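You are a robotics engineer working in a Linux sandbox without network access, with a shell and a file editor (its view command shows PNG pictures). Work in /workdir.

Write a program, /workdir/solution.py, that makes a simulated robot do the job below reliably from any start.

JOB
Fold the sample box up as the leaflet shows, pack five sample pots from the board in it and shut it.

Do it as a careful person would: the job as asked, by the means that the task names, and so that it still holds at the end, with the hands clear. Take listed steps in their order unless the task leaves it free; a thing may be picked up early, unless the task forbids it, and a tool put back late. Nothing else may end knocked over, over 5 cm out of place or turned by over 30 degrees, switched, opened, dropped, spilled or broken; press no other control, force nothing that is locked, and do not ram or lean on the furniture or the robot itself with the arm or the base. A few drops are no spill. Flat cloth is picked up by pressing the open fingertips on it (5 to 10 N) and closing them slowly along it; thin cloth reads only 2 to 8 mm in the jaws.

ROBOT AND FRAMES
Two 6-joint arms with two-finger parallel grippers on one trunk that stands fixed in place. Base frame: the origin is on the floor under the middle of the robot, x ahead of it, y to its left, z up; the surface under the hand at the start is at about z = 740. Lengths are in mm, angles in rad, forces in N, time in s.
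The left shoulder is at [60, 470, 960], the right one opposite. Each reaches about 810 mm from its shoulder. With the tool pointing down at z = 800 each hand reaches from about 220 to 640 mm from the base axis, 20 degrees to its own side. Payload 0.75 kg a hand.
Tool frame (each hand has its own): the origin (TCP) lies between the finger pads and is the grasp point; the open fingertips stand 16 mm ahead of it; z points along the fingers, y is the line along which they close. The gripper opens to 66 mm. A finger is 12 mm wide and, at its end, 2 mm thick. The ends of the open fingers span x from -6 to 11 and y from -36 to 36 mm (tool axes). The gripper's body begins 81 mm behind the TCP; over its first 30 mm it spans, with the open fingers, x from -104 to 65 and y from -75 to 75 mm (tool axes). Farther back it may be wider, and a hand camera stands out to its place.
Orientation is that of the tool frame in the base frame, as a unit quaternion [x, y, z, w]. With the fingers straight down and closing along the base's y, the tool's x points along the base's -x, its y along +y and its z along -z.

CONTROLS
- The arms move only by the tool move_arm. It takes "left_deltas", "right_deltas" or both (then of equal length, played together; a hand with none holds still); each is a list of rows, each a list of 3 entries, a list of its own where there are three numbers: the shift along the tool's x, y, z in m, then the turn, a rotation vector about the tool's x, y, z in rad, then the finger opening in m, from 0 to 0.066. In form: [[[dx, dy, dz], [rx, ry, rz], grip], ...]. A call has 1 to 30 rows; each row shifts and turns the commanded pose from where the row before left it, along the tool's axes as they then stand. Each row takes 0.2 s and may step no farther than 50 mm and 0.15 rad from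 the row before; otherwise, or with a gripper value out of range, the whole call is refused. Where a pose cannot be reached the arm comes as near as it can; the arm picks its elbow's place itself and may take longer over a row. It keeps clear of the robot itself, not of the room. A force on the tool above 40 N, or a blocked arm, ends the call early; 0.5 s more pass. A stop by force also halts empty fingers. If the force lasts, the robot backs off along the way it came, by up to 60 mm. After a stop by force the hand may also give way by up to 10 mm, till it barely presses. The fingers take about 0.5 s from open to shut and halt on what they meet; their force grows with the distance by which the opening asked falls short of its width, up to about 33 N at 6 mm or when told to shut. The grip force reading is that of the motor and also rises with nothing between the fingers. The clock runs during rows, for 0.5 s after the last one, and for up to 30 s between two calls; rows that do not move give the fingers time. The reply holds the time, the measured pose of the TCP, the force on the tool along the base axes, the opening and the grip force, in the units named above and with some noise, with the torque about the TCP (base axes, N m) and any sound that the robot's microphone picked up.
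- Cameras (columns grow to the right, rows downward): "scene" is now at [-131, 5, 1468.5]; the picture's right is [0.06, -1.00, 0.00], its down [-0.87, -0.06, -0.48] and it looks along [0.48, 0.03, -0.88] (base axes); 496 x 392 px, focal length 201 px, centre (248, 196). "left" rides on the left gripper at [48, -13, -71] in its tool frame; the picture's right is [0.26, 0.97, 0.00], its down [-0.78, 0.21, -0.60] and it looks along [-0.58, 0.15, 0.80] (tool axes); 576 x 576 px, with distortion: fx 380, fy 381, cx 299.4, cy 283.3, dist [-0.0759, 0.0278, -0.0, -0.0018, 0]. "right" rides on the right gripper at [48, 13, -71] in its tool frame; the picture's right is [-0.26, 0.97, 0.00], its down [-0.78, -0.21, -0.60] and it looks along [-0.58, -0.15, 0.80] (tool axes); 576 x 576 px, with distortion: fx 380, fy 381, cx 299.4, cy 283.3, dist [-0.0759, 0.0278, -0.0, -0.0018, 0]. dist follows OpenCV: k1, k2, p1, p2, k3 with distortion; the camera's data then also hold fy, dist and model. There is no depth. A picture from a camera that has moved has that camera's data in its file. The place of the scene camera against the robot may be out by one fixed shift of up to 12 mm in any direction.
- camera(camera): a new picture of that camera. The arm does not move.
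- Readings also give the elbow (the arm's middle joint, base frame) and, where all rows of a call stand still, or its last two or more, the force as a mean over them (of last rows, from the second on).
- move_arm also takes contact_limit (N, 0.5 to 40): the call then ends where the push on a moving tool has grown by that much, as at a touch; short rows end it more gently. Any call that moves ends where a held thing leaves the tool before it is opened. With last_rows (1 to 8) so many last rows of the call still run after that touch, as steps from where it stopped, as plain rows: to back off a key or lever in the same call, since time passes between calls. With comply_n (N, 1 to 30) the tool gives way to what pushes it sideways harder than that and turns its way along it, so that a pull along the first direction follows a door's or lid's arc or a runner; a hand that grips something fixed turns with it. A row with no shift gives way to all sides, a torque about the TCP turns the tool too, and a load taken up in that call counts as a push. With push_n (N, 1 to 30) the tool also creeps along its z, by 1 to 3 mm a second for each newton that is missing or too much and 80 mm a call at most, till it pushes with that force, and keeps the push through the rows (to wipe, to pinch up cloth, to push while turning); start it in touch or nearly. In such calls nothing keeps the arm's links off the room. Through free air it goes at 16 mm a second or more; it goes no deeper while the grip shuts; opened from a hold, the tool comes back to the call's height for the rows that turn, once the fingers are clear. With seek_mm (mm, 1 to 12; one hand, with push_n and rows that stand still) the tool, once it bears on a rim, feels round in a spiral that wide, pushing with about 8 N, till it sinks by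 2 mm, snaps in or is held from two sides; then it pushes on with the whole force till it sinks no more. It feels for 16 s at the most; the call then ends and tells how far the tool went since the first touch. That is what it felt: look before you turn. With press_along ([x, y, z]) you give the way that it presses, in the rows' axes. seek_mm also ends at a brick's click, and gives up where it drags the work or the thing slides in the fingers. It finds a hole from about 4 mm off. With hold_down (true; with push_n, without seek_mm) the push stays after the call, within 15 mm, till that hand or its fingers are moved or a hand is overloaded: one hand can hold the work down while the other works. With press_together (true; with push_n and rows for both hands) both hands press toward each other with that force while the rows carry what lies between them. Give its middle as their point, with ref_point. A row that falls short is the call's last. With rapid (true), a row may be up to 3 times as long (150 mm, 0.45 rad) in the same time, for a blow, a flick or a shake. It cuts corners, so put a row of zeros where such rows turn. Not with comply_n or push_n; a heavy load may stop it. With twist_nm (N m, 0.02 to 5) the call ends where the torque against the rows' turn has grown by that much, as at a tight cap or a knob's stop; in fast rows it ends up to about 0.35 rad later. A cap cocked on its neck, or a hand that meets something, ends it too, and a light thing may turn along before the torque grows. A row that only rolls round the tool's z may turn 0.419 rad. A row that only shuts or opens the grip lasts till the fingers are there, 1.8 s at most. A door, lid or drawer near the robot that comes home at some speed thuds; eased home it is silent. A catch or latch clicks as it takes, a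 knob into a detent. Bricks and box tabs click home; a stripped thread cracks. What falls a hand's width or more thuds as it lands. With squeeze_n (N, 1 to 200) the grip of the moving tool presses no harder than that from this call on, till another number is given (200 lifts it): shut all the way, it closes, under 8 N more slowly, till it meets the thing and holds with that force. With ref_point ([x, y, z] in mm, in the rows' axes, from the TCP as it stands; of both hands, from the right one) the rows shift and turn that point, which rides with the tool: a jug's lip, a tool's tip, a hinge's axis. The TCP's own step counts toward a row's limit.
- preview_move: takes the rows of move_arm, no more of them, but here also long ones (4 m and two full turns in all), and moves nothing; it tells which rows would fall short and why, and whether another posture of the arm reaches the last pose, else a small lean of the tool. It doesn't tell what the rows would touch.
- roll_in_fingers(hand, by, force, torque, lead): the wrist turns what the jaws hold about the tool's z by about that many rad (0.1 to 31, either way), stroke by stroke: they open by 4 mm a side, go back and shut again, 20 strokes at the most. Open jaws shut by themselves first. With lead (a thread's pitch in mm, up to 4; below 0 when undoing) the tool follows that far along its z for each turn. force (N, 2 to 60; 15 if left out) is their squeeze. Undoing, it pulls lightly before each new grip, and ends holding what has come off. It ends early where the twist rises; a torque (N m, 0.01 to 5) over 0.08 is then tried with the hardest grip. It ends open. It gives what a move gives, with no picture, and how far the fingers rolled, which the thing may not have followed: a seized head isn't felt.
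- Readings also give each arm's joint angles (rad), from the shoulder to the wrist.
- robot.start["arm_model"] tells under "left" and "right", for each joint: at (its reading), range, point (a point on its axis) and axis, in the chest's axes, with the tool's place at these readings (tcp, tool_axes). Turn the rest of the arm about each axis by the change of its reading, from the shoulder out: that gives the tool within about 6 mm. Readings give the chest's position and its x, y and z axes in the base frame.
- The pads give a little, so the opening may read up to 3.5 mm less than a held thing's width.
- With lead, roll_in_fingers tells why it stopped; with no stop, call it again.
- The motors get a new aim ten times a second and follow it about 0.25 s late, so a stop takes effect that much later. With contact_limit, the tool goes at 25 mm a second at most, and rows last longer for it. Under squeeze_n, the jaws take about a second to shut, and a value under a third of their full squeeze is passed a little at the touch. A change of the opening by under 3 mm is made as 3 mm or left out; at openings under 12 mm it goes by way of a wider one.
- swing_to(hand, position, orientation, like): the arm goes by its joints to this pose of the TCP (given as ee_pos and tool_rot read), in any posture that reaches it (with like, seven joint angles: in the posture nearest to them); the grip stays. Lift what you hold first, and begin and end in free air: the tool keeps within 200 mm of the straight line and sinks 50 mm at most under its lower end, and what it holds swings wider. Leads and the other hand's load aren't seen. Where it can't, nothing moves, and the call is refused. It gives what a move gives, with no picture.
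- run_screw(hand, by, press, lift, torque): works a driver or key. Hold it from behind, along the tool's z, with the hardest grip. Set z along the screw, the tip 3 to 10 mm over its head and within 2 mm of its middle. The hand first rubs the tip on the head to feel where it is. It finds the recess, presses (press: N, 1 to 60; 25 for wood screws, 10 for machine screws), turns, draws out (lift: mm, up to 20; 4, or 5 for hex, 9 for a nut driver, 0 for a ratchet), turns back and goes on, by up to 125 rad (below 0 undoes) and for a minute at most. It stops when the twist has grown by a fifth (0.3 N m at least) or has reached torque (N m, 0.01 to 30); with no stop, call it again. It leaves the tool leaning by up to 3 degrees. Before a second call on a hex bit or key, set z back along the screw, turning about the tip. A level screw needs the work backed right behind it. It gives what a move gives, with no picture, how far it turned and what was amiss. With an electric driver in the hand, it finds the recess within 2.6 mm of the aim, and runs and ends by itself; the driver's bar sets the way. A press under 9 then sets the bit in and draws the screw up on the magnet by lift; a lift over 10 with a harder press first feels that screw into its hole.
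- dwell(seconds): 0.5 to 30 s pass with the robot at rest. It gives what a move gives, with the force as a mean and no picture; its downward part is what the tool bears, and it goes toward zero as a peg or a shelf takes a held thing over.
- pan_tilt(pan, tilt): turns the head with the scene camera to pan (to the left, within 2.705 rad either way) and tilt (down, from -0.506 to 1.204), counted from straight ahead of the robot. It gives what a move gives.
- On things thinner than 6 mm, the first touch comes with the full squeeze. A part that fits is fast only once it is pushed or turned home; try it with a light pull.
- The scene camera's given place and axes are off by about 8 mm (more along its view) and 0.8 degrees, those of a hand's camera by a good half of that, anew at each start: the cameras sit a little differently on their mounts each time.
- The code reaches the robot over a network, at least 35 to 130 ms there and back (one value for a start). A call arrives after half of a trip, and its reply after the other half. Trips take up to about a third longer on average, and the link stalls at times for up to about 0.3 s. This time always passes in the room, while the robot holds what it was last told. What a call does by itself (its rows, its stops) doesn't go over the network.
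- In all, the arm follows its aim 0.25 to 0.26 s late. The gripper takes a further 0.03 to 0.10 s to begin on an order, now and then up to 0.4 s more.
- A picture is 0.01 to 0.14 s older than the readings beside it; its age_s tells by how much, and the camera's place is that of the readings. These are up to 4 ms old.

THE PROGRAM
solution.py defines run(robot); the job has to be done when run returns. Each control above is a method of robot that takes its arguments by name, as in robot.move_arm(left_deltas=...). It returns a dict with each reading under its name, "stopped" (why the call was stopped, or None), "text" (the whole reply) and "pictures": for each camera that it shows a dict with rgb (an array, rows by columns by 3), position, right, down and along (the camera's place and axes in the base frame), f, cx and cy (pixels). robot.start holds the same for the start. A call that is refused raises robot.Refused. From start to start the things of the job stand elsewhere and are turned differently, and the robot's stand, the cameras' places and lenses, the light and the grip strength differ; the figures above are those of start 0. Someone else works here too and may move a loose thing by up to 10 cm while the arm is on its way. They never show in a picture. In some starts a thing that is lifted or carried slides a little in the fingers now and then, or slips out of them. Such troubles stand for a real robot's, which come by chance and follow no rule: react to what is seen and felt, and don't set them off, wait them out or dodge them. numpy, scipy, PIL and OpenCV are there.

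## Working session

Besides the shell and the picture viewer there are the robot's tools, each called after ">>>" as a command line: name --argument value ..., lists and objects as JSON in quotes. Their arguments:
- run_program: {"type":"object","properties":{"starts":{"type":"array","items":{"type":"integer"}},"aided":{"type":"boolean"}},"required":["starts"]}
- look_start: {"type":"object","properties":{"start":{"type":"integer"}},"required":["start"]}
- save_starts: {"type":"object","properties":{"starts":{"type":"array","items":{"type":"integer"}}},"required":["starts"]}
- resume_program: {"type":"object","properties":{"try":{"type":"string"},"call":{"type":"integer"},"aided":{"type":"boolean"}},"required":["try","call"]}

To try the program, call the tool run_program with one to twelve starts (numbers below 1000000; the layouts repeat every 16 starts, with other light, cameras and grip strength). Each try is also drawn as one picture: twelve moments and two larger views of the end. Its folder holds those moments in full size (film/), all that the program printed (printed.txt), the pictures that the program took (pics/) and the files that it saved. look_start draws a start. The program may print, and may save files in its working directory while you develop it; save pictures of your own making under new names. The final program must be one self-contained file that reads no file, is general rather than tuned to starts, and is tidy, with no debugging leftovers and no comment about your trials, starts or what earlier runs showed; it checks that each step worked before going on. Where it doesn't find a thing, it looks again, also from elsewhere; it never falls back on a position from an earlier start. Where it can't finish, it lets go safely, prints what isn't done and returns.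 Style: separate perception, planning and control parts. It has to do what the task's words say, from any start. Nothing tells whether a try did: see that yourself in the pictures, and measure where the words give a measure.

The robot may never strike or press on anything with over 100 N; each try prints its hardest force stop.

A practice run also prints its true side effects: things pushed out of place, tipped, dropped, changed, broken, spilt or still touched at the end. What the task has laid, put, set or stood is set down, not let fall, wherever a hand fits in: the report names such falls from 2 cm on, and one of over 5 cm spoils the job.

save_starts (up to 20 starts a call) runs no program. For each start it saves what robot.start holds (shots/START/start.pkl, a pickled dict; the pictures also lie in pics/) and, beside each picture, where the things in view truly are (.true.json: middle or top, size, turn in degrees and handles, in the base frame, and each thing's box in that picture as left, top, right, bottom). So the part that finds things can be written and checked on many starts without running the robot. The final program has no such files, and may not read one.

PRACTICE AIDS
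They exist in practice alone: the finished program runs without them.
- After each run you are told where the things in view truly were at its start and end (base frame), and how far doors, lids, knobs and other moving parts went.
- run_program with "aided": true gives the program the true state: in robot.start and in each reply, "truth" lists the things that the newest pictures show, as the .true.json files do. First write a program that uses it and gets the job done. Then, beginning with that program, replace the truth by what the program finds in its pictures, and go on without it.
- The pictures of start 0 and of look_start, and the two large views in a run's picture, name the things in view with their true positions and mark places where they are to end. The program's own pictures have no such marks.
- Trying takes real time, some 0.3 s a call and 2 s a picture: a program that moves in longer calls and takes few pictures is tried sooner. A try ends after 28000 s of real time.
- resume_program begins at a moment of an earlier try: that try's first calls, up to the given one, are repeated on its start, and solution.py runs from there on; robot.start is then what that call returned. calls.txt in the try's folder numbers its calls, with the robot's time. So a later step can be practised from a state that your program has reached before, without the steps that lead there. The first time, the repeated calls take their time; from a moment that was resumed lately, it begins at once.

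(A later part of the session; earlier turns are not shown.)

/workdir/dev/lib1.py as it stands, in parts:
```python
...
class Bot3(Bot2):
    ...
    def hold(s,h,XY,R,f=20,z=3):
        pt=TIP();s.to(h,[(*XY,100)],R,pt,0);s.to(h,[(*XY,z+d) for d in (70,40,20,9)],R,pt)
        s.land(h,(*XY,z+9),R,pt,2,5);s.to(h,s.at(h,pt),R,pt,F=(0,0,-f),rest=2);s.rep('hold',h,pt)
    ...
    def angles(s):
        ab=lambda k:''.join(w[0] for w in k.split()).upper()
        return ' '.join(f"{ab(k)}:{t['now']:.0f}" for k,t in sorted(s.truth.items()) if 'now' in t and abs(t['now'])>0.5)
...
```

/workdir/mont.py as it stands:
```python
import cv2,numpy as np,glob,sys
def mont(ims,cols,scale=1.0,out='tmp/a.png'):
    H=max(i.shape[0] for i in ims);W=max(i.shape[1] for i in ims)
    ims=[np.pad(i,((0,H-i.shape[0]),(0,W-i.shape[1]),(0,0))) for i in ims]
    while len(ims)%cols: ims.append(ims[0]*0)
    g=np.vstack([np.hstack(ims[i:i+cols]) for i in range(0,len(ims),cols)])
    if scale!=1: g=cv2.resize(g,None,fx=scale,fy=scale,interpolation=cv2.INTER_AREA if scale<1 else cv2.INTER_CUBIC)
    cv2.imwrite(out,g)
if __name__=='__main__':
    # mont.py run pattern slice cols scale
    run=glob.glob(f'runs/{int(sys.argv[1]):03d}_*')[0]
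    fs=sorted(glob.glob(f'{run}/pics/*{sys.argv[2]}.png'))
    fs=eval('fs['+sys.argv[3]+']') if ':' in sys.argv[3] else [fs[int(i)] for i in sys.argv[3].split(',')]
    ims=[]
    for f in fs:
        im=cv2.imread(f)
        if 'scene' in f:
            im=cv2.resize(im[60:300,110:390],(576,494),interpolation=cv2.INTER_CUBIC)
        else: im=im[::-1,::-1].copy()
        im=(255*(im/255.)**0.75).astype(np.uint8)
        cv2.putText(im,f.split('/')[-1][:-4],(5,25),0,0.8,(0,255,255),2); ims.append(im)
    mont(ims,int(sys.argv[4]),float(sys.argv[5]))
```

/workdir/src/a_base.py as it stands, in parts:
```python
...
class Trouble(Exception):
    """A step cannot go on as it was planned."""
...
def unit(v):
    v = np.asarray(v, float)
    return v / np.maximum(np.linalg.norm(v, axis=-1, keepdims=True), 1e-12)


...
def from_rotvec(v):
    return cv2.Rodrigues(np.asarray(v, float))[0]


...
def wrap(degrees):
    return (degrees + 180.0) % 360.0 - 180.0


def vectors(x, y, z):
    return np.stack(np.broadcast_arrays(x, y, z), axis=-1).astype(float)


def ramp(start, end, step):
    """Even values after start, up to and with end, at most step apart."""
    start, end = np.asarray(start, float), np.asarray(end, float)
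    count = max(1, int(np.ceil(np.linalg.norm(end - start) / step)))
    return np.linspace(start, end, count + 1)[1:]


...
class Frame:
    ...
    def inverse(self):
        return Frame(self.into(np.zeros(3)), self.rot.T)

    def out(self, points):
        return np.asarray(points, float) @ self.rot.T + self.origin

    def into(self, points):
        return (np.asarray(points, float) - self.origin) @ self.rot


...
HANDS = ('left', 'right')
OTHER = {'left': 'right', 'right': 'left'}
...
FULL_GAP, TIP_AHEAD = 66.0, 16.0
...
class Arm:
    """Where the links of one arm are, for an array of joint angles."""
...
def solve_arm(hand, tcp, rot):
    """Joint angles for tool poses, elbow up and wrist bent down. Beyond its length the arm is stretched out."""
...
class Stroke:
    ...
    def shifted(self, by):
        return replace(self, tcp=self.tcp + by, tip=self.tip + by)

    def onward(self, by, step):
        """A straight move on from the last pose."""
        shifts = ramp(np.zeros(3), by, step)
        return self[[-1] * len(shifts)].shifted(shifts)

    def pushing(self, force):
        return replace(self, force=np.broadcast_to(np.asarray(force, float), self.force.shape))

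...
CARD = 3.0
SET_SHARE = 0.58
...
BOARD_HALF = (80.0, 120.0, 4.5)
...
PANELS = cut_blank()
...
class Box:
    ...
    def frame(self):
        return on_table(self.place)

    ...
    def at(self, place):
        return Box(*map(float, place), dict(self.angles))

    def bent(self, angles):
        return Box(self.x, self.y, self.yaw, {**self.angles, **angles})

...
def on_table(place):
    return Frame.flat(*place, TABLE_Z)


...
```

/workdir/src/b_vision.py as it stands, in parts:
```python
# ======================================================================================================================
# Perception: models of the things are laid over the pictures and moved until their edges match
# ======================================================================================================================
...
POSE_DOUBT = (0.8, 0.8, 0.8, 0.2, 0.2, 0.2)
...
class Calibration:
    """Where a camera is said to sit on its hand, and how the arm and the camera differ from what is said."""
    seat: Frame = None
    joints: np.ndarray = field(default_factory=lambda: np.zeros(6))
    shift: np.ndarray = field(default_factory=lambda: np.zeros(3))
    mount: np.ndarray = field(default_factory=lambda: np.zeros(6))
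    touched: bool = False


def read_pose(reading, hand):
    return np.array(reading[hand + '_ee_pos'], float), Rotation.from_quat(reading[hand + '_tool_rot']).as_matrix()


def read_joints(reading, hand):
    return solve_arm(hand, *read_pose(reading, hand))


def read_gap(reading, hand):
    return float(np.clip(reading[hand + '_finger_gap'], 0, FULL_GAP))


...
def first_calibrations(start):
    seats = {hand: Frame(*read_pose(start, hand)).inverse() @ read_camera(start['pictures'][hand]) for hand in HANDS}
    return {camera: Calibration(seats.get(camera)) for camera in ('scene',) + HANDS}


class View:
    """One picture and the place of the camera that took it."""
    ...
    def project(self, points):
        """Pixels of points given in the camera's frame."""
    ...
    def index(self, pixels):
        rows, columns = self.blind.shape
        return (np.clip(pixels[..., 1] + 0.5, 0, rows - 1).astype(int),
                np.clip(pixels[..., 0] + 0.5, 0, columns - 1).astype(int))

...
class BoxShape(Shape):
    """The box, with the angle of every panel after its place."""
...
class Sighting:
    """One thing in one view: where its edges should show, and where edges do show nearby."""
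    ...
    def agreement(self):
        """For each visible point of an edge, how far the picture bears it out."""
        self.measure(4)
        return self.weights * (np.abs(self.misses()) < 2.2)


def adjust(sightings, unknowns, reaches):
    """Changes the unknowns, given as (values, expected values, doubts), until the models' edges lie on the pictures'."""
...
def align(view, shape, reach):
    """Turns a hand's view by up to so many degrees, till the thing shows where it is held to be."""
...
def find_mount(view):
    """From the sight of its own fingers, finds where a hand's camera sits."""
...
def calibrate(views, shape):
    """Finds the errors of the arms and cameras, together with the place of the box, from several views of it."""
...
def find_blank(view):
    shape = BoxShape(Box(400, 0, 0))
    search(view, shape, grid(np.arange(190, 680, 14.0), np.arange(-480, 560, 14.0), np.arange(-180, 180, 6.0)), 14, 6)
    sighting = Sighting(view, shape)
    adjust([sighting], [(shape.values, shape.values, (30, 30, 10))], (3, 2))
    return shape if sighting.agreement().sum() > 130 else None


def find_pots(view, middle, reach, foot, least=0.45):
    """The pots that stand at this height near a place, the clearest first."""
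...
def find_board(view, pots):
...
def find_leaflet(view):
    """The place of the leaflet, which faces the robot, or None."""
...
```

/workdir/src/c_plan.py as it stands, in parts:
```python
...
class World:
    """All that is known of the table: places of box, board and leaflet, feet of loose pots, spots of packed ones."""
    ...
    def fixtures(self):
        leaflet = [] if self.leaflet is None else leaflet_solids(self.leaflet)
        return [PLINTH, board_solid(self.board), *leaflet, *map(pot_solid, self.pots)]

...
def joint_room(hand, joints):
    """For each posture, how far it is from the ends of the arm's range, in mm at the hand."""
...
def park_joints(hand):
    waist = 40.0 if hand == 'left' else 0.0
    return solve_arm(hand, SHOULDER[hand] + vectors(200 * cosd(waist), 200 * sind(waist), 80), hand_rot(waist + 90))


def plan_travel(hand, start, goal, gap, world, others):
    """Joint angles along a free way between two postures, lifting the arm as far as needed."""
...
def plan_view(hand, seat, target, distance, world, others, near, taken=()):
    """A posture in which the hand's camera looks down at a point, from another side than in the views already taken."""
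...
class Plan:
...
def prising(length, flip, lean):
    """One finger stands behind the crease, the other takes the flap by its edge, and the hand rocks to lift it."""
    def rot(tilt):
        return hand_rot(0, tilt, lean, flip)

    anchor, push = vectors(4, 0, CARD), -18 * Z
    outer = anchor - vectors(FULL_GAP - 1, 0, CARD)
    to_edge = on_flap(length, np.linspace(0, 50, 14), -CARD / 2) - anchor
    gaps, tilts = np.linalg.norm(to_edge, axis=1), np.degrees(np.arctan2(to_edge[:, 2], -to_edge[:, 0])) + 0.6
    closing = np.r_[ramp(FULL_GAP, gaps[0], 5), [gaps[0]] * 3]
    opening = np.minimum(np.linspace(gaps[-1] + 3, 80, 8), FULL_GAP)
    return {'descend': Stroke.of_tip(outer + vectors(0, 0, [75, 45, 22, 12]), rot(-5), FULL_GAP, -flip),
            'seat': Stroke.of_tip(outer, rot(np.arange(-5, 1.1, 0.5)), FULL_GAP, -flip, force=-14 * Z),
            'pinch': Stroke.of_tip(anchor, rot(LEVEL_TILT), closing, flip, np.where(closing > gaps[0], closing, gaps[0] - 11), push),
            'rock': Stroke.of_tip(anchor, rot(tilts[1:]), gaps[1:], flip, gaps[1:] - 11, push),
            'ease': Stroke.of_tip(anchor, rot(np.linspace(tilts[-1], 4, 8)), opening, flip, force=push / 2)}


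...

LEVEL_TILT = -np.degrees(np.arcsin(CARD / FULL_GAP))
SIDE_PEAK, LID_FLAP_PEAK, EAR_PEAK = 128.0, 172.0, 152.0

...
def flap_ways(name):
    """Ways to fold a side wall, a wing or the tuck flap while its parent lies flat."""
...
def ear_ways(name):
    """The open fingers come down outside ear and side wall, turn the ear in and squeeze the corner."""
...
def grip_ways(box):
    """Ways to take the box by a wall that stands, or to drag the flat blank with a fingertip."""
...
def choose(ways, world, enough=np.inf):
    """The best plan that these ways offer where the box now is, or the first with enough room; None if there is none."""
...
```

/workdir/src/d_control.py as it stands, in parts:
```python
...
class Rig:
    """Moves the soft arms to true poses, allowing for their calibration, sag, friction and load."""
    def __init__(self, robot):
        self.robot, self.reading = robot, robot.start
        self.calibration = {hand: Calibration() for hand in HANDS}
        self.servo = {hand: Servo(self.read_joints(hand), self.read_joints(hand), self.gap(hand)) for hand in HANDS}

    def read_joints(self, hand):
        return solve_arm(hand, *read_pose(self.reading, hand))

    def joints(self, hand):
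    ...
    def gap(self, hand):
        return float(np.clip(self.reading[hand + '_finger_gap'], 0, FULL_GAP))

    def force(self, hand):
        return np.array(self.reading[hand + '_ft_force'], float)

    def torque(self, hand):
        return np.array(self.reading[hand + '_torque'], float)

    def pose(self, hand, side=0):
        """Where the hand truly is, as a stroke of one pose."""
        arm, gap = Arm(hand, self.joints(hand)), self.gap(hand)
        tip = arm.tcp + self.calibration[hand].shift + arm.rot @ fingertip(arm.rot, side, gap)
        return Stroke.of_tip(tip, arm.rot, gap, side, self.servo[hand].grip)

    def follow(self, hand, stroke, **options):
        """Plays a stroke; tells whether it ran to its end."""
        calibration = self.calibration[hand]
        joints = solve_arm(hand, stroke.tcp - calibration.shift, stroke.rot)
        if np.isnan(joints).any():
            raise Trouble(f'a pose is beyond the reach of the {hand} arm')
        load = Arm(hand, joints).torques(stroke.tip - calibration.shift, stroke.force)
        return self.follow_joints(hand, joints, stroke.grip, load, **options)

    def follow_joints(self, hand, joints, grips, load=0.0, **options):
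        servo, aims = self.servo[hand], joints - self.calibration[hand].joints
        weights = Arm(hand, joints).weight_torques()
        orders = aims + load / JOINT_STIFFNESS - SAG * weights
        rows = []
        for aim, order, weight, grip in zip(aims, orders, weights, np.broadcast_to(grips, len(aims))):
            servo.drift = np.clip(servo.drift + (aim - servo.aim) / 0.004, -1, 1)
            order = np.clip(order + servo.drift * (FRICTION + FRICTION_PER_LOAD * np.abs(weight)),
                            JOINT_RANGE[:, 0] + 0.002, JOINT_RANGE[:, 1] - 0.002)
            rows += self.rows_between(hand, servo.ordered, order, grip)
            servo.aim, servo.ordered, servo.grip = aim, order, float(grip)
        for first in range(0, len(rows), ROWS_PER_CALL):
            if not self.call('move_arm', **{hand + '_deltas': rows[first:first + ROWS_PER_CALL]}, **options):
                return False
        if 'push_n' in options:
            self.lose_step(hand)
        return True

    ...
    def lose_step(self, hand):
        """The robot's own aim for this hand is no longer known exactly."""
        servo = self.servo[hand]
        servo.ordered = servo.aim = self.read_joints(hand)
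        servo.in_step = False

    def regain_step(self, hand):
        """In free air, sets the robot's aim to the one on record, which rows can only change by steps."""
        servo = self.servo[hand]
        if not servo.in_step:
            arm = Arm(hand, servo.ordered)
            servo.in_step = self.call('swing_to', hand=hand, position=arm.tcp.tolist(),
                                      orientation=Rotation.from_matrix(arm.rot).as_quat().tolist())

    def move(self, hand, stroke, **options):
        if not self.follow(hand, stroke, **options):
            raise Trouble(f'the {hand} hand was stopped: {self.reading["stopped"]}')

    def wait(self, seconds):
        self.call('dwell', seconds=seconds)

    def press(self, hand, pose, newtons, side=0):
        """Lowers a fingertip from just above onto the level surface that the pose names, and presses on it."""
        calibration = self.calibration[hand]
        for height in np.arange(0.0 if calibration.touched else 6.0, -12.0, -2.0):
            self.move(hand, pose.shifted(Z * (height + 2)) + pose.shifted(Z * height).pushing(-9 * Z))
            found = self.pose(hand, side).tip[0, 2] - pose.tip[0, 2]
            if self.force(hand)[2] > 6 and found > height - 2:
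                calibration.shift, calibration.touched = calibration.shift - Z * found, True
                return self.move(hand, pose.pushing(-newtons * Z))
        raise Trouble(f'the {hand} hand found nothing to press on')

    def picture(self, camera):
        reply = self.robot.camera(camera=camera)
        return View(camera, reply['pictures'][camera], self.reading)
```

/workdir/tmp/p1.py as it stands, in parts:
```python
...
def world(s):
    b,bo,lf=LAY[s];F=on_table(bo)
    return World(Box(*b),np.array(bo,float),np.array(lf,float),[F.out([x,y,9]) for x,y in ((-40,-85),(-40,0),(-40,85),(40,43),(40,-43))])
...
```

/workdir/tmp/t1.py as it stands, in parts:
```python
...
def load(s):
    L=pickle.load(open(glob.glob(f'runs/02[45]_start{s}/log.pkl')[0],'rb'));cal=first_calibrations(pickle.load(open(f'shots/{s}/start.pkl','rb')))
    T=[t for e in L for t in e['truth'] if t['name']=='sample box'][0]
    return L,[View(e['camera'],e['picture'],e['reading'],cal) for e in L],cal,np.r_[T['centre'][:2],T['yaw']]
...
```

View /workdir/runs/026_start1/pics/000_scene.png

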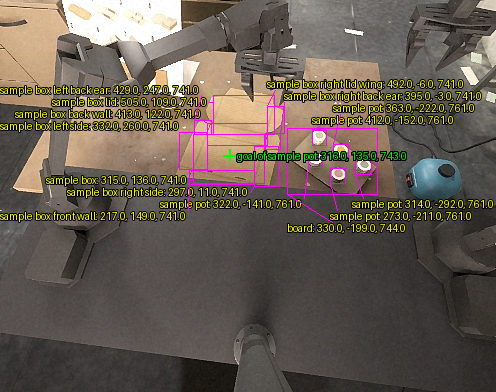

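```bash
cd /workdir && cat dev/lib1.py | head -150; cat dev/e9.py; cat tmp/t2.py; cat tmp/t1.py
```

```text
KP=np.array([75.,262,330,70,145,18])
OFF={'left':np.radians([-0.22,-1.23,1.61,-1.83,-3.18,0.52]),'right':np.radians([0,-0.18,-0.18,0.17,0.29,0.16])}
def grav(q):
    R1=rz(q[0]);R2=R1@ry(q[1]);R3=R2@ry(q[2]);R4=R3@rz(q[3]);R5=R4@ry(q[4]);R6=R5@rz(q[5])
    sh=np.zeros(3);el=R2@UPPER;w=el+R3[:,2]*FORE
    ms=[(0.8,el*.75,1),(0.35,el+R3[:,2]*105,2),(0.42,el+R3[:,2]*250,3),(0.12,w+R5[:,2]*46,4),(0.75,w+R6@[-10,0,110],5)]
    ax=[R1[:,2],R1[:,1],R1[:,1],R3[:,2],R4[:,1],R5[:,2]];at=[sh,sh,el,w,w,w]
    return np.array([sum(m*9.81*np.cross((c-at[j])/1000,[0,0,-1])@ax[j] for m,c,k in ms if k>=j) for j in range(6)])
SAG=np.array([0,2.1,2.0,6,3,0])/1000;F0=np.array([0.3,5.6,4.5,2.3,3.3,2.5])/1000;F1=np.array([0,1.,1.,5,3,0])/1000
def TIP(side=0,gap=0): return np.array([3.7,side*gap/2,16.])
def jax(q):
    R1=rz(q[0]);R3=R1@ry(q[1]+q[2]);R4=R3@rz(q[3]);R5=R4@ry(q[4])
    return np.array([R1[:,2],R1[:,1],R1[:,1],R3[:,2],R4[:,1],R5[:,2]])
class Bot2(Bot):
    ff=1.
    def __init__(s,robot):
        Bot.__init__(s,robot);s.aim={h:s.q(h) for h in HANDS};s.dir={h:np.zeros(6) for h in HANDS}
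        c,y=s.box();s.frame(c,y)
    def frame(s,c,y): s.c=np.array([c[0],c[1],740.]);s.B=rz(np.radians(y))
    def q(s,h): return ik(h,*pose(s.r,h),joints(s.r,h))
    def at(s,h,pt):
        p,R=fk(h,s.q(h)+OFF[h]);return s.B.T@(p+R@pt-s.c)
    def solve(s,h,P,R,pt):
        R=s.B@R;return s.best(h,s.c+s.B@np.array(P,float)-R@pt,R)-OFF[h]
    def way(s,h,qs,g=None,F=(0,0,0),pt=None):
        g=s.grip[h] if g is None else g;out=[];qc0=s.qcmd(h) 
        for q in qs:
            G=grav(q);d=q-s.aim[h];s.dir[h]=np.clip(s.dir[h]+d/0.004,-1,1);s.aim[h]=q
            J=jac(h,q)
            if pt is not None:
                Rq=fk(h,q)[1];A=jax(q);J=J+np.cross(A,Rq@(pt-[0,0,16])).T
            qc=q+J.T@(s.B@np.array(F,float))/1000/KP-SAG*G+s.dir[h]*(F0+F1*abs(G))*s.ff
            out+=s.jline(h,qc,g,qc0);qc0=qc
        return out
    def to(s,h,Ps,R,pt,g=None,F=(0,0,0),rest=0,**kw):
        Ps=np.atleast_2d(Ps);Rs=R if np.ndim(R)==3 else [R]*len(Ps)
        w=s.way(h,[s.solve(h,P,R,pt) for P,R in zip(Ps,Rs)],g,F,pt)
        return s.play({h:w+w[-1:]*rest},**kw)
    def F(s,h): return s.B.T@np.array(s.r.get(h+'_mean force',s.r[h+'_ft_force']))
    def land(s,h,P,R,pt,step=1.5,fz=4.,most=20):
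        P=np.array(P,float)
        for i in range(int(most/step)):
            z0=s.at(h,pt)[2];P[2]-=step;s.to(h,P,R,pt)
            if s.F(h)[2]>fz and z0-s.at(h,pt)[2]<0.6*step: return P
    def rep(s,tag,h,pt):
        t=s.truth['box'];print(tag,h[0],s.at(h,pt),'F',s.F(h),'gap',s.r[h+'_finger_gap'],s.angles(),t['centre'],t['yaw'],t.get('tilt'))
import copy,glob,os
ZB={'left':3.0,'right':0.7}
def dense(Ps,step):
    Ps=np.array(Ps,float);out=[Ps[0]]
    for a,c in zip(Ps,Ps[1:]):
        n=int(max(1,np.ceil(np.linalg.norm(c-a)/step)));out+=[a+(c-a)*i/n for i in range(1,n+1)]
    return np.array(out)
class Bot3(Bot2):
    def __init__(s,robot,prev=None):
        Bot2.__init__(s,robot);s.states={}
        if prev:
            S=pickle.load(open(glob.glob(f'/workdir/runs/{prev:03d}_*/state.pkl')[0],'rb'));s.states=S
            t=min(S,key=lambda t:abs(t-robot.start['time']));print('resume',t,robot.start['time'])
            s.cmd,s.aim,s.dir,s.grip,s.c,s.B,T=copy.deepcopy(S[t]);T.update(s.truth);s.truth=T
    def play(s,paths,**kw):
        r=Bot2.play(s,paths,**kw)
        if r['stopped']: s.aim={h:s.q(h) for h in HANDS}
        if 'short' in r['text']: print('SHORT',[l for l in r['text'].split('\n') if 'short' in l][0][:200])
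        s.states[r['time']]=copy.deepcopy((s.cmd,s.aim,s.dir,s.grip,s.c,s.B,s.truth));return r
    def save(s): Bot2.save(s);pickle.dump(s.states,open('state.pkl','wb'))
    def at(s,h,pt): return Bot2.at(s,h,pt)-[0,0,ZB[h]]
    def solve(s,h,P,R,pt): return Bot2.solve(s,h,np.array(P,float)+[0,0,ZB[h]],R,pt)
    def here(s,h,pt):
        p,R=fk(h,s.q(h)+OFF[h]);return s.at(h,pt),s.B.T@R
    def up(s,h,z=110,g=None):
        P,R=s.here(h,TIP());s.to(h,dense([P,[P[0],P[1],z]],15),R,TIP(),g)
    def track(s,h,W,F=(0,0,0),**kw):
        """W: rows of (P,R,side,gap)"""
        out=[]
        for P,R,side,g in W:
            c0=s.cmd[h];w=s.way(h,[s.solve(h,P,R,TIP(side,g))],g,F,TIP(side,g));out+=w;s.cmd[h]=w[-1][:2]
            if len(out)==len(w): first=c0
        s.cmd[h]=first;return s.play({h:out},**kw)
    def hold(s,h,XY,R,f=20,z=3):
        pt=TIP();s.to(h,[(*XY,100)],R,pt,0);s.to(h,[(*XY,z+d) for d in (70,40,20,9)],R,pt)
        s.land(h,(*XY,z+9),R,pt,2,5);s.to(h,s.at(h,pt),R,pt,F=(0,0,-f),rest=2);s.rep('hold',h,pt)
    def unhold(s,h):
        P,R=s.here(h,TIP());s.to(h,[P]*2,R,TIP());s.up(h)
    def reframe(s): s.frame(*s.box())
    def angles(s):
        ab=lambda k:''.join(w[0] for w in k.split()).upper()
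        return ' '.join(f"{ab(k)}:{t['now']:.0f}" for k,t in sorted(s.truth.items()) if 'now' in t and abs(t['now'])>0.5)
    def rep(s,tag,h,pt):
        t=s.truth['box'];print(tag,h[0],s.at(h,pt),'F',s.F(h),'g',s.r[h+'_finger_gap'],s.angles(),s.B.T@(np.array(t['centre'])-s.c),t['yaw'],t.get('tilt') or '','t',s.r['time'])
def edge_lift(b,h,E,yaw,roll,path,N=13):
    """E: point on the edge (box frame), yaw: push direction"""
    R=tool(yaw,10,roll);side=1 if roll<0 else -1;pt=TIP(side,66);d=rz(np.radians(yaw))[:,0];P0=np.array([*E,0.])-d*7
    b.to(h,[P0+[0,0,100]],R,pt,66);b.to(h,[P0+[0,0,z] for z in (70,40,20,10,5)],R,pt)
    b.land(h,P0+[0,0,5],R,pt,1,5);b.rep('land',h,pt)
    b.play({h:[(*b.cmd[h],g) for g in (58,50,42,34,26,26)]});pt=TIP(side,26);b.rep('close',h,pt)
    P=b.at(h,pt);b.to(h,P,R,pt,F=N*d)
    for k,(D,f) in enumerate(path):
        b.to(h,P+D,R,pt,F=N*f)
        if k%3==2: b.rep('  lift',h,pt)
    P=b.at(h,pt);b.to(h,[P,P-d*8,P-d*20],R,pt);b.rep('off',h,pt)
def side_up(b,h,sx):
    yaw=0 if sx<0 else 180;roll=90*sx;side=-sx
    path=[(np.array([-sx*49.3*(1-np.cos(t)),0,49.3*np.sin(t)]),np.array([-sx*np.cos(t*.8),0,-np.sin(t*.8)])) for t in np.radians(np.arange(3,46,3.5))]
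    edge_lift(b,h,(sx*150.8,0),yaw,roll,path)
    R=tool(yaw,35,roll);pt=TIP(side,66)
    b.to(h,(sx*172,0,35),R,pt,66);b.to(h,[(sx*162,0,z) for z in (20,10,6)]+[(sx*152,0,6),(sx*143,0,8)],R,pt)
    arc=lambda a,r=40,t=-3:(sx*(101.5+r*np.cos(np.radians(a))-t*np.sin(np.radians(a))),0,1.5+r*np.sin(np.radians(a))+t*np.cos(np.radians(a)))
    b.to(h,[arc(a) for a in np.arange(15,133,6.5)],R,pt);b.rep('over',h,pt)
    b.to(h,[arc(a) for a in np.arange(125,60,-10)]+[(sx*135,0,60),(sx*135,0,100)],R,pt);b.rep('done',h,pt)
def run(robot):
    b=Bot3(robot);b.frame([0,0],0);pt=TIP()
    rng=np.random.default_rng(1)
    try:
        b.play({'left':b.swing('left',np.array([380,200,900.]),tool(0,0),40),'right':b.swing('right',np.array([380,-100,1000.]),tool(90,50),66)})
        b.cam('right')
        b.play({'left':b.swing('left',np.array([380,200,900.]),tool(-90,0),40)});b.cam('right')
        b.play({h:b.swing(h,np.array([300,-300*SIDE[h],1000.]),tool(0,0),0) for h in HANDS})
        for h in HANDS: b.sync(h,*b.cmd[h]);b.aim[h]=b.q(h)
        spots={'left':[((380,330),tool(-80,10,-90)),((520,-10),tool(-45,30)),((440,-30),tool(-60,15,-90))],'right':[((330,-380),tool(20,0)),((530,-40),tool(40,25)),((450,-50),tool(90,10,90))]}
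        for h in HANDS:
          for XY,R in spots[h]:
            b.hold(h,XY,R,10,0);P=b.at(h,pt)
            for i in range(12):
                fz=rng.uniform(14,24);F=(*rng.uniform(-6,6,2),-fz)
                b.to(h,P,R,pt,F=F,rest=2);b.log[-1]['tag']=(h,F,b.dir[h].copy())
            b.unhold(h)
          b.to(h,(300,-300*SIDE[h],260),tool(0,0),pt)
    finally: b.save()
exec(open('tmp/t1.py').read().split("if __name__")[0])
ims=[]
for s in eval(sys.argv[1]):
    L,V,cal,T=load(s);t0=time.time();v=V[0]
    tr={t['name']+str(t.get('centre')):t for e in L for t in e['truth']}
    P=np.array([t['centre'] for t in tr.values() if t['name']=='sample pot']);B=[t for t in tr.values() if t['name']=='board'][0]
    pots=find_pots(v,(420,0),(230,480),9,.3);t1=time.time()
    rt=[round(float(rate_places(v,PotShape([*p[:2],0,9]),np.r_[p[:2],0][None],3.5)[0]),2) for p in pots]
    d=[int(np.linalg.norm(P[:,:2]-p[:2],axis=1).min()) for p in pots]
    b=find_board(v,pots[:5]);t2=time.time();lf=find_leaflet(v)
    print(s,rt,d,'board',b[:2]-B['centre'][:2],round(wrap(2*(b[2]-B['yaw']))/2),'leaf',lf,'t %.1f %.1f %.1f'%(t1-t0,t2-t1,time.time()-t2))
    corners = vectors(*(np.array([(-1, -1), (1, -1), (1, 1), (-1, 1)]) * BOARD_HALF[:2]).T, 9)
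    S=[Sighting(v,PotShape([*p[:2],0,9])) for p in pots]+[Sighting(v,Shape(b,Edges.of_outline(corners,15,BOARD_TONE)))]+([Sighting(v,Shape(lf,Edges.of_outline(LEAFLET_SHEET,18,WHITE_TONE)))] if lf is not None else [])
    ims.append(draw(v,S,2)[60:620,:800])
mont(ims[:9],3,.8)
import sys,time;sys.path.insert(0,'.');sys.path.insert(0,'tmp')
exec(open('src/a_base.py').read()+open('src/b_vision.py').read())
import pickle,glob
from mont import mont
np.set_printoptions(precision=1,suppress=True,linewidth=220)
def draw(view,sights,scale=1):
    im=np.clip(np.exp(view.tones)-10,0,255);im=(255*(im/255)**.75).astype(np.uint8)[...,::-1].copy();im[view.blind]=im[view.blind]*.6+[60,0,0]
    im=cv2.resize(im,None,fx=scale,fy=scale,interpolation=cv2.INTER_CUBIC)
    for s in sights:
        a=s.agreement()
        for p,w in zip(s.pixels(),a): cv2.circle(im,tuple(((p+.5)*scale).astype(int)),1,(0,int(255*w),int(255*(1-w))),-1)
    return im if view.camera=='scene' else im[::-1,::-1]
def load(s):
    L=pickle.load(open(glob.glob(f'runs/02[45]_start{s}/log.pkl')[0],'rb'));cal=first_calibrations(pickle.load(open(f'shots/{s}/start.pkl','rb')))
    T=[t for e in L for t in e['truth'] if t['name']=='sample box'][0]
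    return L,[View(e['camera'],e['picture'],e['reading'],cal) for e in L],cal,np.r_[T['centre'][:2],T['yaw']]
if __name__=='__main__':
  for s in eval(sys.argv[1]):
    L,V,cal,T=load(s);t0=time.time()
    shape=BoxShape(Box(400,0,0));places=grid(np.arange(200,620,14.),np.arange(-400,500,14.),np.arange(-180,180,6.))
    r=search(V[0],shape,places,14,6);t1=time.time()
    adjust([Sighting(V[0],shape)],[(shape.values,shape.values,(30,30,10))],(3,2))
    print(s,'scene',round(r,2),shape.values[:3]-T,'%.1fs'%(t1-t0))
    V=V[:-1]
    for h in HANDS:
        vs=[v for v in V if v.camera==h]
        if vs and (m:=find_mount(vs[0]))<.9: print(' mount',h,m)
        for v in vs:
            align(v,shape,7);adjust([Sighting(v,shape)],[(v.nudge,0,(25,25,25,4,4,4))],(12,8,5,3))
    ag=calibrate(V,shape)
    print(' box',shape.values[:3]-T,'agree',round(ag[0],2),round(min(ag[1:]),2),'%.1fs'%(time.time()-t1))
    for h in HANDS: print(' ',h,np.degrees(cal[h].joints),cal[h].shift,cal[h].mount,'nudge',np.abs([v.nudge for v in V if v.camera==h] or [np.zeros(6)]).max(0))
  mont([draw(v,[Sighting(v,shape)]+([Sighting(v,Fingers([]))] if v.camera in HANDS else [])) for v in V],4,.8)
```

```bash
cd /workdir && cat > tmp/top.py <<'E'
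exec(open('tmp/t1.py').read().split("if __name__")[0])
ims=[]
for s in range(16):
    try: L,V,cal,T=load(s);v=V[0];rgb=L[0]['picture']['rgb']
    except Exception as e:
        st=pickle.load(open(f'shots/{s}/start.pkl','rb'));cal=first_calibrations(st);v=View('scene',st['pictures']['scene'],st,cal);rgb=st['pictures']['scene']['rgb']
    xs=np.arange(1000,100,-3.);ys=np.arange(800,-600,-3.)
    P=np.stack(np.broadcast_arrays(xs[:,None],ys[None],740.),-1);px=v.project(v.frame().into(P)).astype(np.float32)
    im=cv2.remap(np.ascontiguousarray(rgb[...,::-1]),px,None,cv2.INTER_LINEAR);im=(255*(im/255)**.75).astype(np.uint8)
    for x in range(200,1000,200):
        for y in range(-400,800,200): cv2.drawMarker(im,(int((800-y)/3),int((1000-x)/3)),(0,255,255) if y else (0,0,255),0,5)
    cv2.putText(im,str(s),(5,25),0,.8,(0,255,255),2);ims.append(im)
mont(ims,4,1)
E
python tmp/top.py
```

```text
(no output)
```

View /workdir/tmp/a.png

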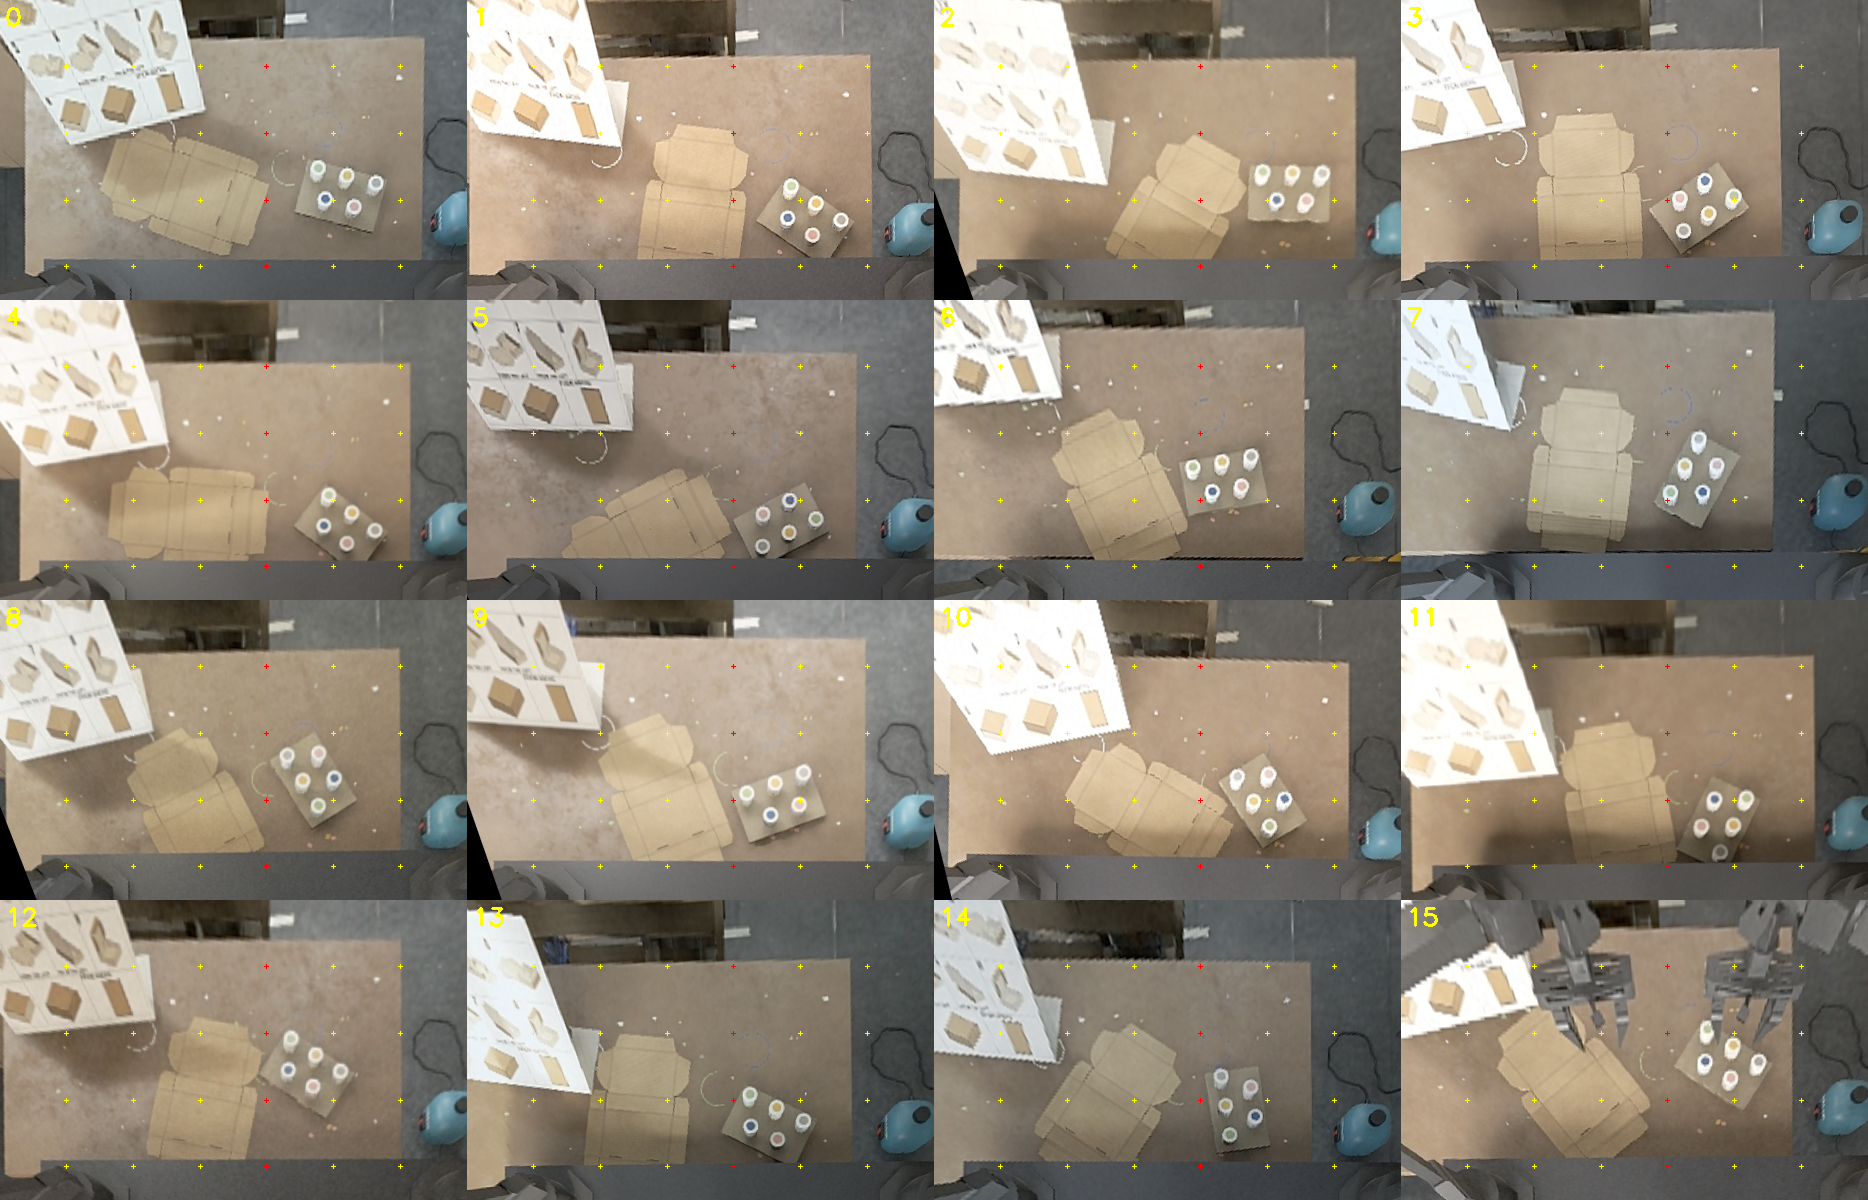

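```bash
cd /workdir && python - <<'E'
import re
p='src/d_control.py';s=open(p).read()
s=s.replace('''        self.calibration = {hand: Calibration() for hand in HANDS}
''','''        self.calibration = first_calibrations(robot.start)
''')
s=s.replace('''        return solve_arm(hand, *read_pose(self.reading, hand))
''','''        return read_joints(self.reading, hand)
''')
s=s.replace('''        return float(np.clip(self.reading[hand + '_finger_gap'], 0, FULL_GAP))
''','''        return read_gap(self.reading, hand)

    def balls(self, hand):
        return Arm(hand, self.joints(hand)).balls(self.gap(hand))[None]
''')
s=s.replace('''        if np.isnan(joints).any():
''','''        if joint_room(hand, joints).min() < -15:
''')
s=s.replace('''        if 'push_n' in options:
            self.lose_step(hand)
''','')
i=s.index('    def press(')
s=s[:i]+'''    def press(self, hand, pose, newtons, side=0):
        """Lowers a fingertip from just above onto the level surface that the pose names, and presses on it."""
        calibration = self.calibration[hand]
        self.move(hand, pose[[0] * 3].shifted(vectors(0, 0, [6, 3, 0])) + pose.pushing(-newtons / 2 * Z)
                  + pose[[0, 0]].pushing(-newtons * Z))
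        found = self.pose(hand, side).tip[0, 2] - pose.tip[0, 2]
        if abs(found) > 8 or self.force(hand)[2] < newtons / 4:
            raise Trouble(f'the {hand} hand did not come to press where it should')
        calibration.shift = calibration.shift - Z * found
        self.servo[hand].aim = self.read_joints(hand)

    def picture(self, camera):
        self.wait(0.5)
        reply = self.robot.camera(camera=camera)
        return View(camera, reply['pictures'][camera], self.reading, self.calibration)
'''
open(p,'w').write(s)
p='src/b_vision.py';s=open(p).read()
s=s.replace("    touched: bool = False\n","")
s+='''

def find_box(views, box, screens, loose=()):
    """Fits the box as it was last known to these views. The loose panels may stand at any angle."""
    shape = BoxShape(box)
    sightings = [Sighting(view, shape, screens) for view in views]
    doubts = [6, 6, 2] + [6 * (angle > 10 or name in loose) for name, angle in box.angles.items()]
    unknowns = [(shape.values, shape.values.copy(), doubts)] + [(view.nudge, 0, POSE_DOUBT) for view in views]
    adjust(sightings, unknowns, (12, 8, 5, 3))
    return shape.box, np.concatenate([s.agreement() for s in sightings])
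'''
open(p,'w').write(s)
p='src/a_base.py';s=open(p).read()
s=s.replace('''    def onward(self''','''    def turned(self, rot):
        """The same way of the tip, with the hand turned about it."""
        return replace(self, tcp=self.tip + (self.tcp - self.tip) @ rot.T, rot=rot @ self.rot)

    def onward(self''')
open(p,'w').write(s)
E
cat > src/e_job.py <<'E'


# ======================================================================================================================
# The job
# ======================================================================================================================

SETTING_TIME = 6.0


class Bench:
    """Keeps the picture of the world up to date, and moves the hands about in it."""

    def __init__(self, robot):
        self.rig, self.world = Rig(robot), None

    def travel(self, hand, joints, grip):
        rig = self.rig
        rig.regain_step(hand)
        route = plan_travel(hand, rig.joints(hand), joints, max(grip, rig.gap(hand)), self.world, rig.balls(OTHER[hand]))
        if not rig.follow_joints(hand, route, grip):
            raise Trouble(f'the {hand} arm was stopped on its way: {rig.reading["stopped"]}')

    def park(self, hand):
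        if np.abs(self.rig.joints(hand) - park_joints(hand))[:3].max() > 0.1:
            self.travel(hand, park_joints(hand), self.rig.servo[hand].grip)

    def reach(self, hand, stroke):
        """Travels to where a stroke begins."""
        self.travel(hand, solve_arm(hand, stroke.tcp[0] - self.rig.calibration[hand].shift, stroke.rot[0]), stroke.grip[0])

    def view(self, hand, target, distance, taken=()):
        rig = self.rig
        joints = plan_view(hand, rig.calibration[hand].seat, target, distance, self.world, rig.balls(OTHER[hand]),
                           rig.joints(hand), taken)
        if joints is None:
            raise Trouble(f'the {hand} camera cannot be brought over the place')
        self.travel(hand, joints, FULL_GAP)
        return rig.picture(hand)

    def survey(self):
        rig = self.rig
        for hand in HANDS:
            rig.regain_step(hand)
            rig.follow_joints(hand, park_joints(hand)[None], FULL_GAP)
        scene = rig.picture('scene')
        blank = find_blank(scene)
        self.world = self.surroundings(scene, blank.box)
        views = [scene]
        for hand in HANDS:
            taken = []
            for distance in (330, 260, 260, 300):
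                view = self.view(hand, blank.box.frame.out([0, 40, 0]), distance, taken)
                if not taken:
                    find_mount(view)
                align(view, blank, 7)
                sighting = Sighting(view, blank, self.world.fixtures())
                adjust([sighting], [(view.nudge, 0, (25, 25, 25, 4, 4, 4))], (12, 8, 5, 3))
                taken.append(view)
                if sighting.agreement().mean() > 0.6:
                    views.append(view)
                    calibrate(views, blank)
            self.park(hand)
        self.world = self.surroundings(scene, blank.box)

    def surroundings(self, scene, box):
        pots = find_pots(scene, (420, 0), (230, 480), 2 * BOARD_HALF[2], 0.5)
        return World(box, find_board(scene, pots), find_leaflet(scene), pots)

    def look(self, hand, spot, loose=()):
        """Finds the box anew from above a spot of it."""
        self.refit([self.view(hand, self.world.box.frame.out([*spot, 0]), 260)], loose)

    def refit(self, views, loose=()):
        self.world.box, agreement = find_box(views, self.world.box, self.world.fixtures()[1:], loose)


class Job(Bench):
    def placed(self, plan):
        frame = self.world.box.frame @ plan.way.frame
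        return {name: stroke.placed(frame) for name, stroke in plan.way.strokes.items()}

    def begin(self, plan):
        """Brings the hands to their work, and gives the strokes for where the box is then seen to be."""
        rig, other = self.rig, OTHER[plan.hand]
        self.park(other)
        self.reach(plan.hand, self.placed(plan)['descend'])
        self.refit([rig.picture(plan.hand)])
        if plan.hold:
            self.reach(other, plan.hold.shifted(70 * Z))
            rig.move(other, plan.hold.shifted(70 * Z).onward(-58 * Z, 20))
            rig.press(other, plan.hold, 20)
        return self.placed(plan)

    def let_go(self, plan):
        if plan.hold:
            self.rig.move(OTHER[plan.hand], plan.hold + plan.hold.onward(70 * Z, 15))
            self.park(OTHER[plan.hand])

    def prise(self, plan, strokes):
        """Lifts a flap off the table; gives the turn by which the hand was found to be out of level."""
        rig, hand = self.rig, plan.hand
        axis = (self.world.box.frame @ plan.way.frame).rot[:, 1]
        seat = strokes['seat']
        rig.move(hand, strokes['descend'])
        rig.press(hand, seat[0], 14, np.sign((seat.tip[0] - seat.tcp[0]) @ seat.rot[0][:, 1]))
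        for row in range(1, len(seat)):
            rig.move(hand, seat[row])
            if rig.torque(hand) @ axis < 0:
                break
        bias = from_rotvec(np.radians(SEAT_TILTS[row] - 0.25 - LEVEL_TILT) * axis)
        self.note('seat', SEAT_TILTS[row])
        rig.move(hand, strokes['pinch'].turned(bias), squeeze_n=12)
        self.note('pinch', rig.gap(hand))
        rig.move(hand, strokes['rock'].turned(bias))
        self.note('rock', rig.gap(hand))
        rig.move(hand, strokes['ease'].turned(bias))
        return bias

    def fold_flap(self, plan):
        rig, hand, name = self.rig, plan.hand, plan.way.touching[0]
        strokes = self.begin(plan)
        bias = self.prise(plan, strokes)
        rig.move(hand, strokes['fork'].turned(bias))
        rig.move(hand, strokes['shut'].turned(bias), squeeze_n=25)
        self.note('shut', rig.gap(hand))
        rig.move(hand, strokes['fold'].turned(bias))
        rig.wait(SETTING_TIME)
        self.note('peak')
        rig.move(hand, strokes['leave'].turned(bias))
        self.world = self.world.bent({name: SET_SHARE * (SIDE_PEAK if 'side' in name else LID_FLAP_PEAK)})
        self.look(hand, PANELS[name].crease, [name])

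    def fold_ear(self, plan):
        rig, hand, name = self.rig, plan.hand, plan.way.touching[0]
        strokes = self.begin(plan)
        rig.move(hand, strokes['descend'], squeeze_n=25)
        self.note('down')
        rig.move(hand, strokes['fold'])
        rig.wait(SETTING_TIME)
        self.note('peak', rig.gap(hand))
        rig.move(hand, strokes['leave'])
        self.let_go(plan)
        self.world = self.world.bent({name: SET_SHARE * EAR_PEAK})
        self.look(hand, PANELS[name].crease, [name])

    def slide(self, plan, places):
        """Takes hold of the box and moves it through these places."""
        rig, hand = self.rig, plan.hand
        strokes = self.begin(plan)
        home = self.world.box.frame.inverse()
        rig.move(hand, strokes['descend'])
        if 'grip' in strokes:
            rig.move(hand, strokes['grip'], squeeze_n=25)
            held = strokes['grip'][-1].shifted(2 * Z)
        else:
            rig.press(hand, strokes['press'], 12)
            held = strokes['press']
        self.note('held', rig.gap(hand))
        path = [held.placed(on_table(place) @ home) for place in places]
        path = sum(path[1:], path[0])
        if 'press' in strokes:
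            path = path.pushing(6 * unit(np.diff(path.tip, axis=0, prepend=held.tip)) - 12 * Z)
        rig.move(hand, path)
        self.world = self.world.at(places[-1])
        rig.move(hand, self.placed(plan)['leave'])
        self.look(hand, (0, 30))
E
python - <<'E'
p='/workdir/src/c_plan.py';s=open(p).read()
s=s.replace("rot(np.arange(-5, 1.1, 0.5))","rot(SEAT_TILTS)")
s=s.replace("LEVEL_TILT = -np.degrees(np.arcsin(CARD / FULL_GAP))\n","LEVEL_TILT, SEAT_TILTS = -np.degrees(np.arcsin(CARD / FULL_GAP)), np.arange(-5, 1.1, 0.5)\n")
open(p,'w').write(s)
E
cat > dev/h.py <<'E'


# ---- development harness ----
import pickle,glob,io,time,os,traceback
np.set_printoptions(precision=1,suppress=True,linewidth=220)
G=globals()
class Pk(pickle.Pickler):
    def persistent_id(s,o):
        if isinstance(o,type) and G.get(o.__name__) is o and o.__module__==Trouble.__module__: return o.__name__
        if isinstance(o,Spy): return 'ROBOT'
class Up(pickle.Unpickler):
    robot=None
    def persistent_load(s,n): return s.robot if n=='ROBOT' else G[n]
def dumps(o): f=io.BytesIO();Pk(f).dump(o);return f.getvalue()
def loads(b,robot=None): u=Up(io.BytesIO(b));u.robot=robot;return u.load()
def ab(k): return ''.join(w[0] for w in k.split()).upper() if k!='lid' else 'LID'
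class Spy:
    def __init__(s,robot):
        s.r,s.Refused,s.start,s.truth,s.n=robot,robot.Refused,robot.start,{},0;s.take(robot.start)
    def take(s,r):
        pots=[t for t in r.get('truth') or [] if t['name']=='sample pot' and 'centre' in t]
        if pots: s.truth['pots']=pots
        for t in r.get('truth') or []: s.truth[t['name'].replace('sample box ','')]=t
        s.time=r.get('time',getattr(s,'time',0));s.last=r
    def __getattr__(s,k):
        f=getattr(s.r,k)
        def g(**kw):
            r=f(**kw);s.n+=1;s.take(r)
            if r.get('stopped'): print('   STOP',s.n,k,r['stopped'])
            if 'short' in r.get('text',''): print('   SHORT',s.n,[l for l in r['text'].split('\n') if 'short' in l][0][:160])
            return r
        return g
    def box(s):
        t=s.truth['sample box'];return Box(*t['centre'][:2],t['yaw'],{n:s.truth.get(n,{}).get('now',0.) for n in list(PANELS)[1:]})
def show(b): return f"{b.place} "+' '.join(f'{ab(k)}:{a:.0f}' for k,a in b.angles.items() if abs(a)>1.5)
class Dev(Job):
    cheat=False;quiet=False
    def __init__(s,robot,prev=None):
        s.spy=Spy(robot);Job.__init__(s,s.spy);s.marks={};s.looks=[];s.stage=None;s.extra={}
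        if prev and robot.start['time']>0:
            s.marks=pickle.load(open(glob.glob(f'/workdir/runs/{prev:03d}_*/marks.pkl')[0],'rb'))
            s.stage=min(s.marks,key=lambda k:abs(s.marks[k][0]-robot.start['time']));t,s.spy.n,b=s.marks[s.stage]
            print('resume',s.stage,t,robot.start['time']);st,T=loads(b,s.spy);s.__dict__.update(st);s.spy.truth={**T,**s.spy.truth}
            s.marks={k:v for k,v in s.marks.items() if v[0]<=t}
    def state(s): return {k:v for k,v in s.__dict__.items() if k not in('spy','marks','looks','stage')}
    def mark(s,name):
        r=s.rig.reading;s.rig.reading={k:v for k,v in r.items() if k!='pictures'}
        s.marks[name]=(s.spy.time,s.spy.n,dumps((s.state(),s.spy.truth)));s.rig.reading=r
        print(f'== {name} call {s.spy.n} t {s.spy.time:.0f}',show(s.spy.box()) if 'sample box' in s.spy.truth else '')
    def do(s,name,f,*a):
        if name in s.marks: return
        f(*a);s.mark(name)
    def note(s,tag,*v):
        if not s.quiet: print('  ',tag,*[np.round(x,1) for x in v],'|',show(s.spy.box()) if 'sample box' in s.spy.truth else '')
    def tip(s,tag,hand,side=0):
        F=s.spy.box().frame;p=s.rig.pose(hand,side);s.note(f'{tag} {hand[0]}',F.into(p.tip[0]),s.rig.force(hand)@F.rot,s.rig.gap(hand))
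    def refit(s,views,loose=()):
        before=s.world.box;aided='sample box' in s.spy.truth
        s.looks.append(dumps(dict(n=s.spy.n,world=s.world,loose=loose,truth=s.spy.box() if aided else None,views=[packview(v) for v in views])))
        r=Job.refit(s,views,loose)
        if aided:
            b,t=s.world.box,s.spy.box();d=b.place-t.place;d[2]=wrap(d[2])
            if not s.quiet: print('   fit',s.spy.n,views[0].camera[0],d,' '.join(f'{ab(k)}:{a-t.angles[k]:+.0f}' for k,a in b.angles.items() if abs(a-t.angles[k])>3))
            if s.cheat: s.world.box=t
        return r
    def save(s):
        pickle.dump(s.marks,open('marks.pkl','wb'));pickle.dump(s.looks,open('looks.pkl','wb'))
def packview(v):
    d=dict(v.__dict__);d['tones']=cv2.imencode('.jpg',np.clip(np.exp(v.tones)-10,0,255).round().astype(np.uint8),[1,97,cv2.IMWRITE_JPEG_SAMPLING_FACTOR,cv2.IMWRITE_JPEG_SAMPLING_FACTOR_444])[1];d['blind']=np.packbits(v.blind);return d
def unpackview(d):
    v=View.__new__(View);v.__dict__.update(d);v.tones=np.log(cv2.imdecode(d['tones'],1).astype(np.float32)+10);v.blind=np.unpackbits(d['blind'])[:v.tones[...,0].size].reshape(v.tones.shape[:2])>0;return v
E
cat > mk.sh <<'E'
#!/bin/bash
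cd /workdir; cat src/a_base.py src/b_vision.py src/c_plan.py src/d_control.py src/e_job.py dev/h.py "$@" > solution.py; python -c "exec(open('solution.py').read())"
E
cat > dev/x1.py <<'E'
def run(robot):
    j=Dev(robot,None);j.cheat=True
    def pick(ways):
        p=choose(ways,j.world);print('  plan',p and (p.hand,round(p.merit),p.way.cost));return p
    def slide(to):
        a=j.world.box.place;j.slide(pick(grip_ways(j.world.box)),ramp(a,to,5))
    try:
        j.do('survey',j.survey);print(j.world.box.place,j.world.board,j.world.leaflet,len(j.world.pots))
        j.do('drag',slide,(420,140,j.world.box.yaw))
        for n in ('left side','right side'): j.do(n,lambda:j.fold_flap(pick(flap_ways(n))))
        j.do('station',slide,(425,110,-90))
        for n in ('left front ear','right front ear','left back ear','right back ear'): j.do(n,lambda:j.fold_ear(pick(ear_ways(n))))
    finally: j.save()
E
./mk.sh dev/x1.py
```

```text
(no output)
```

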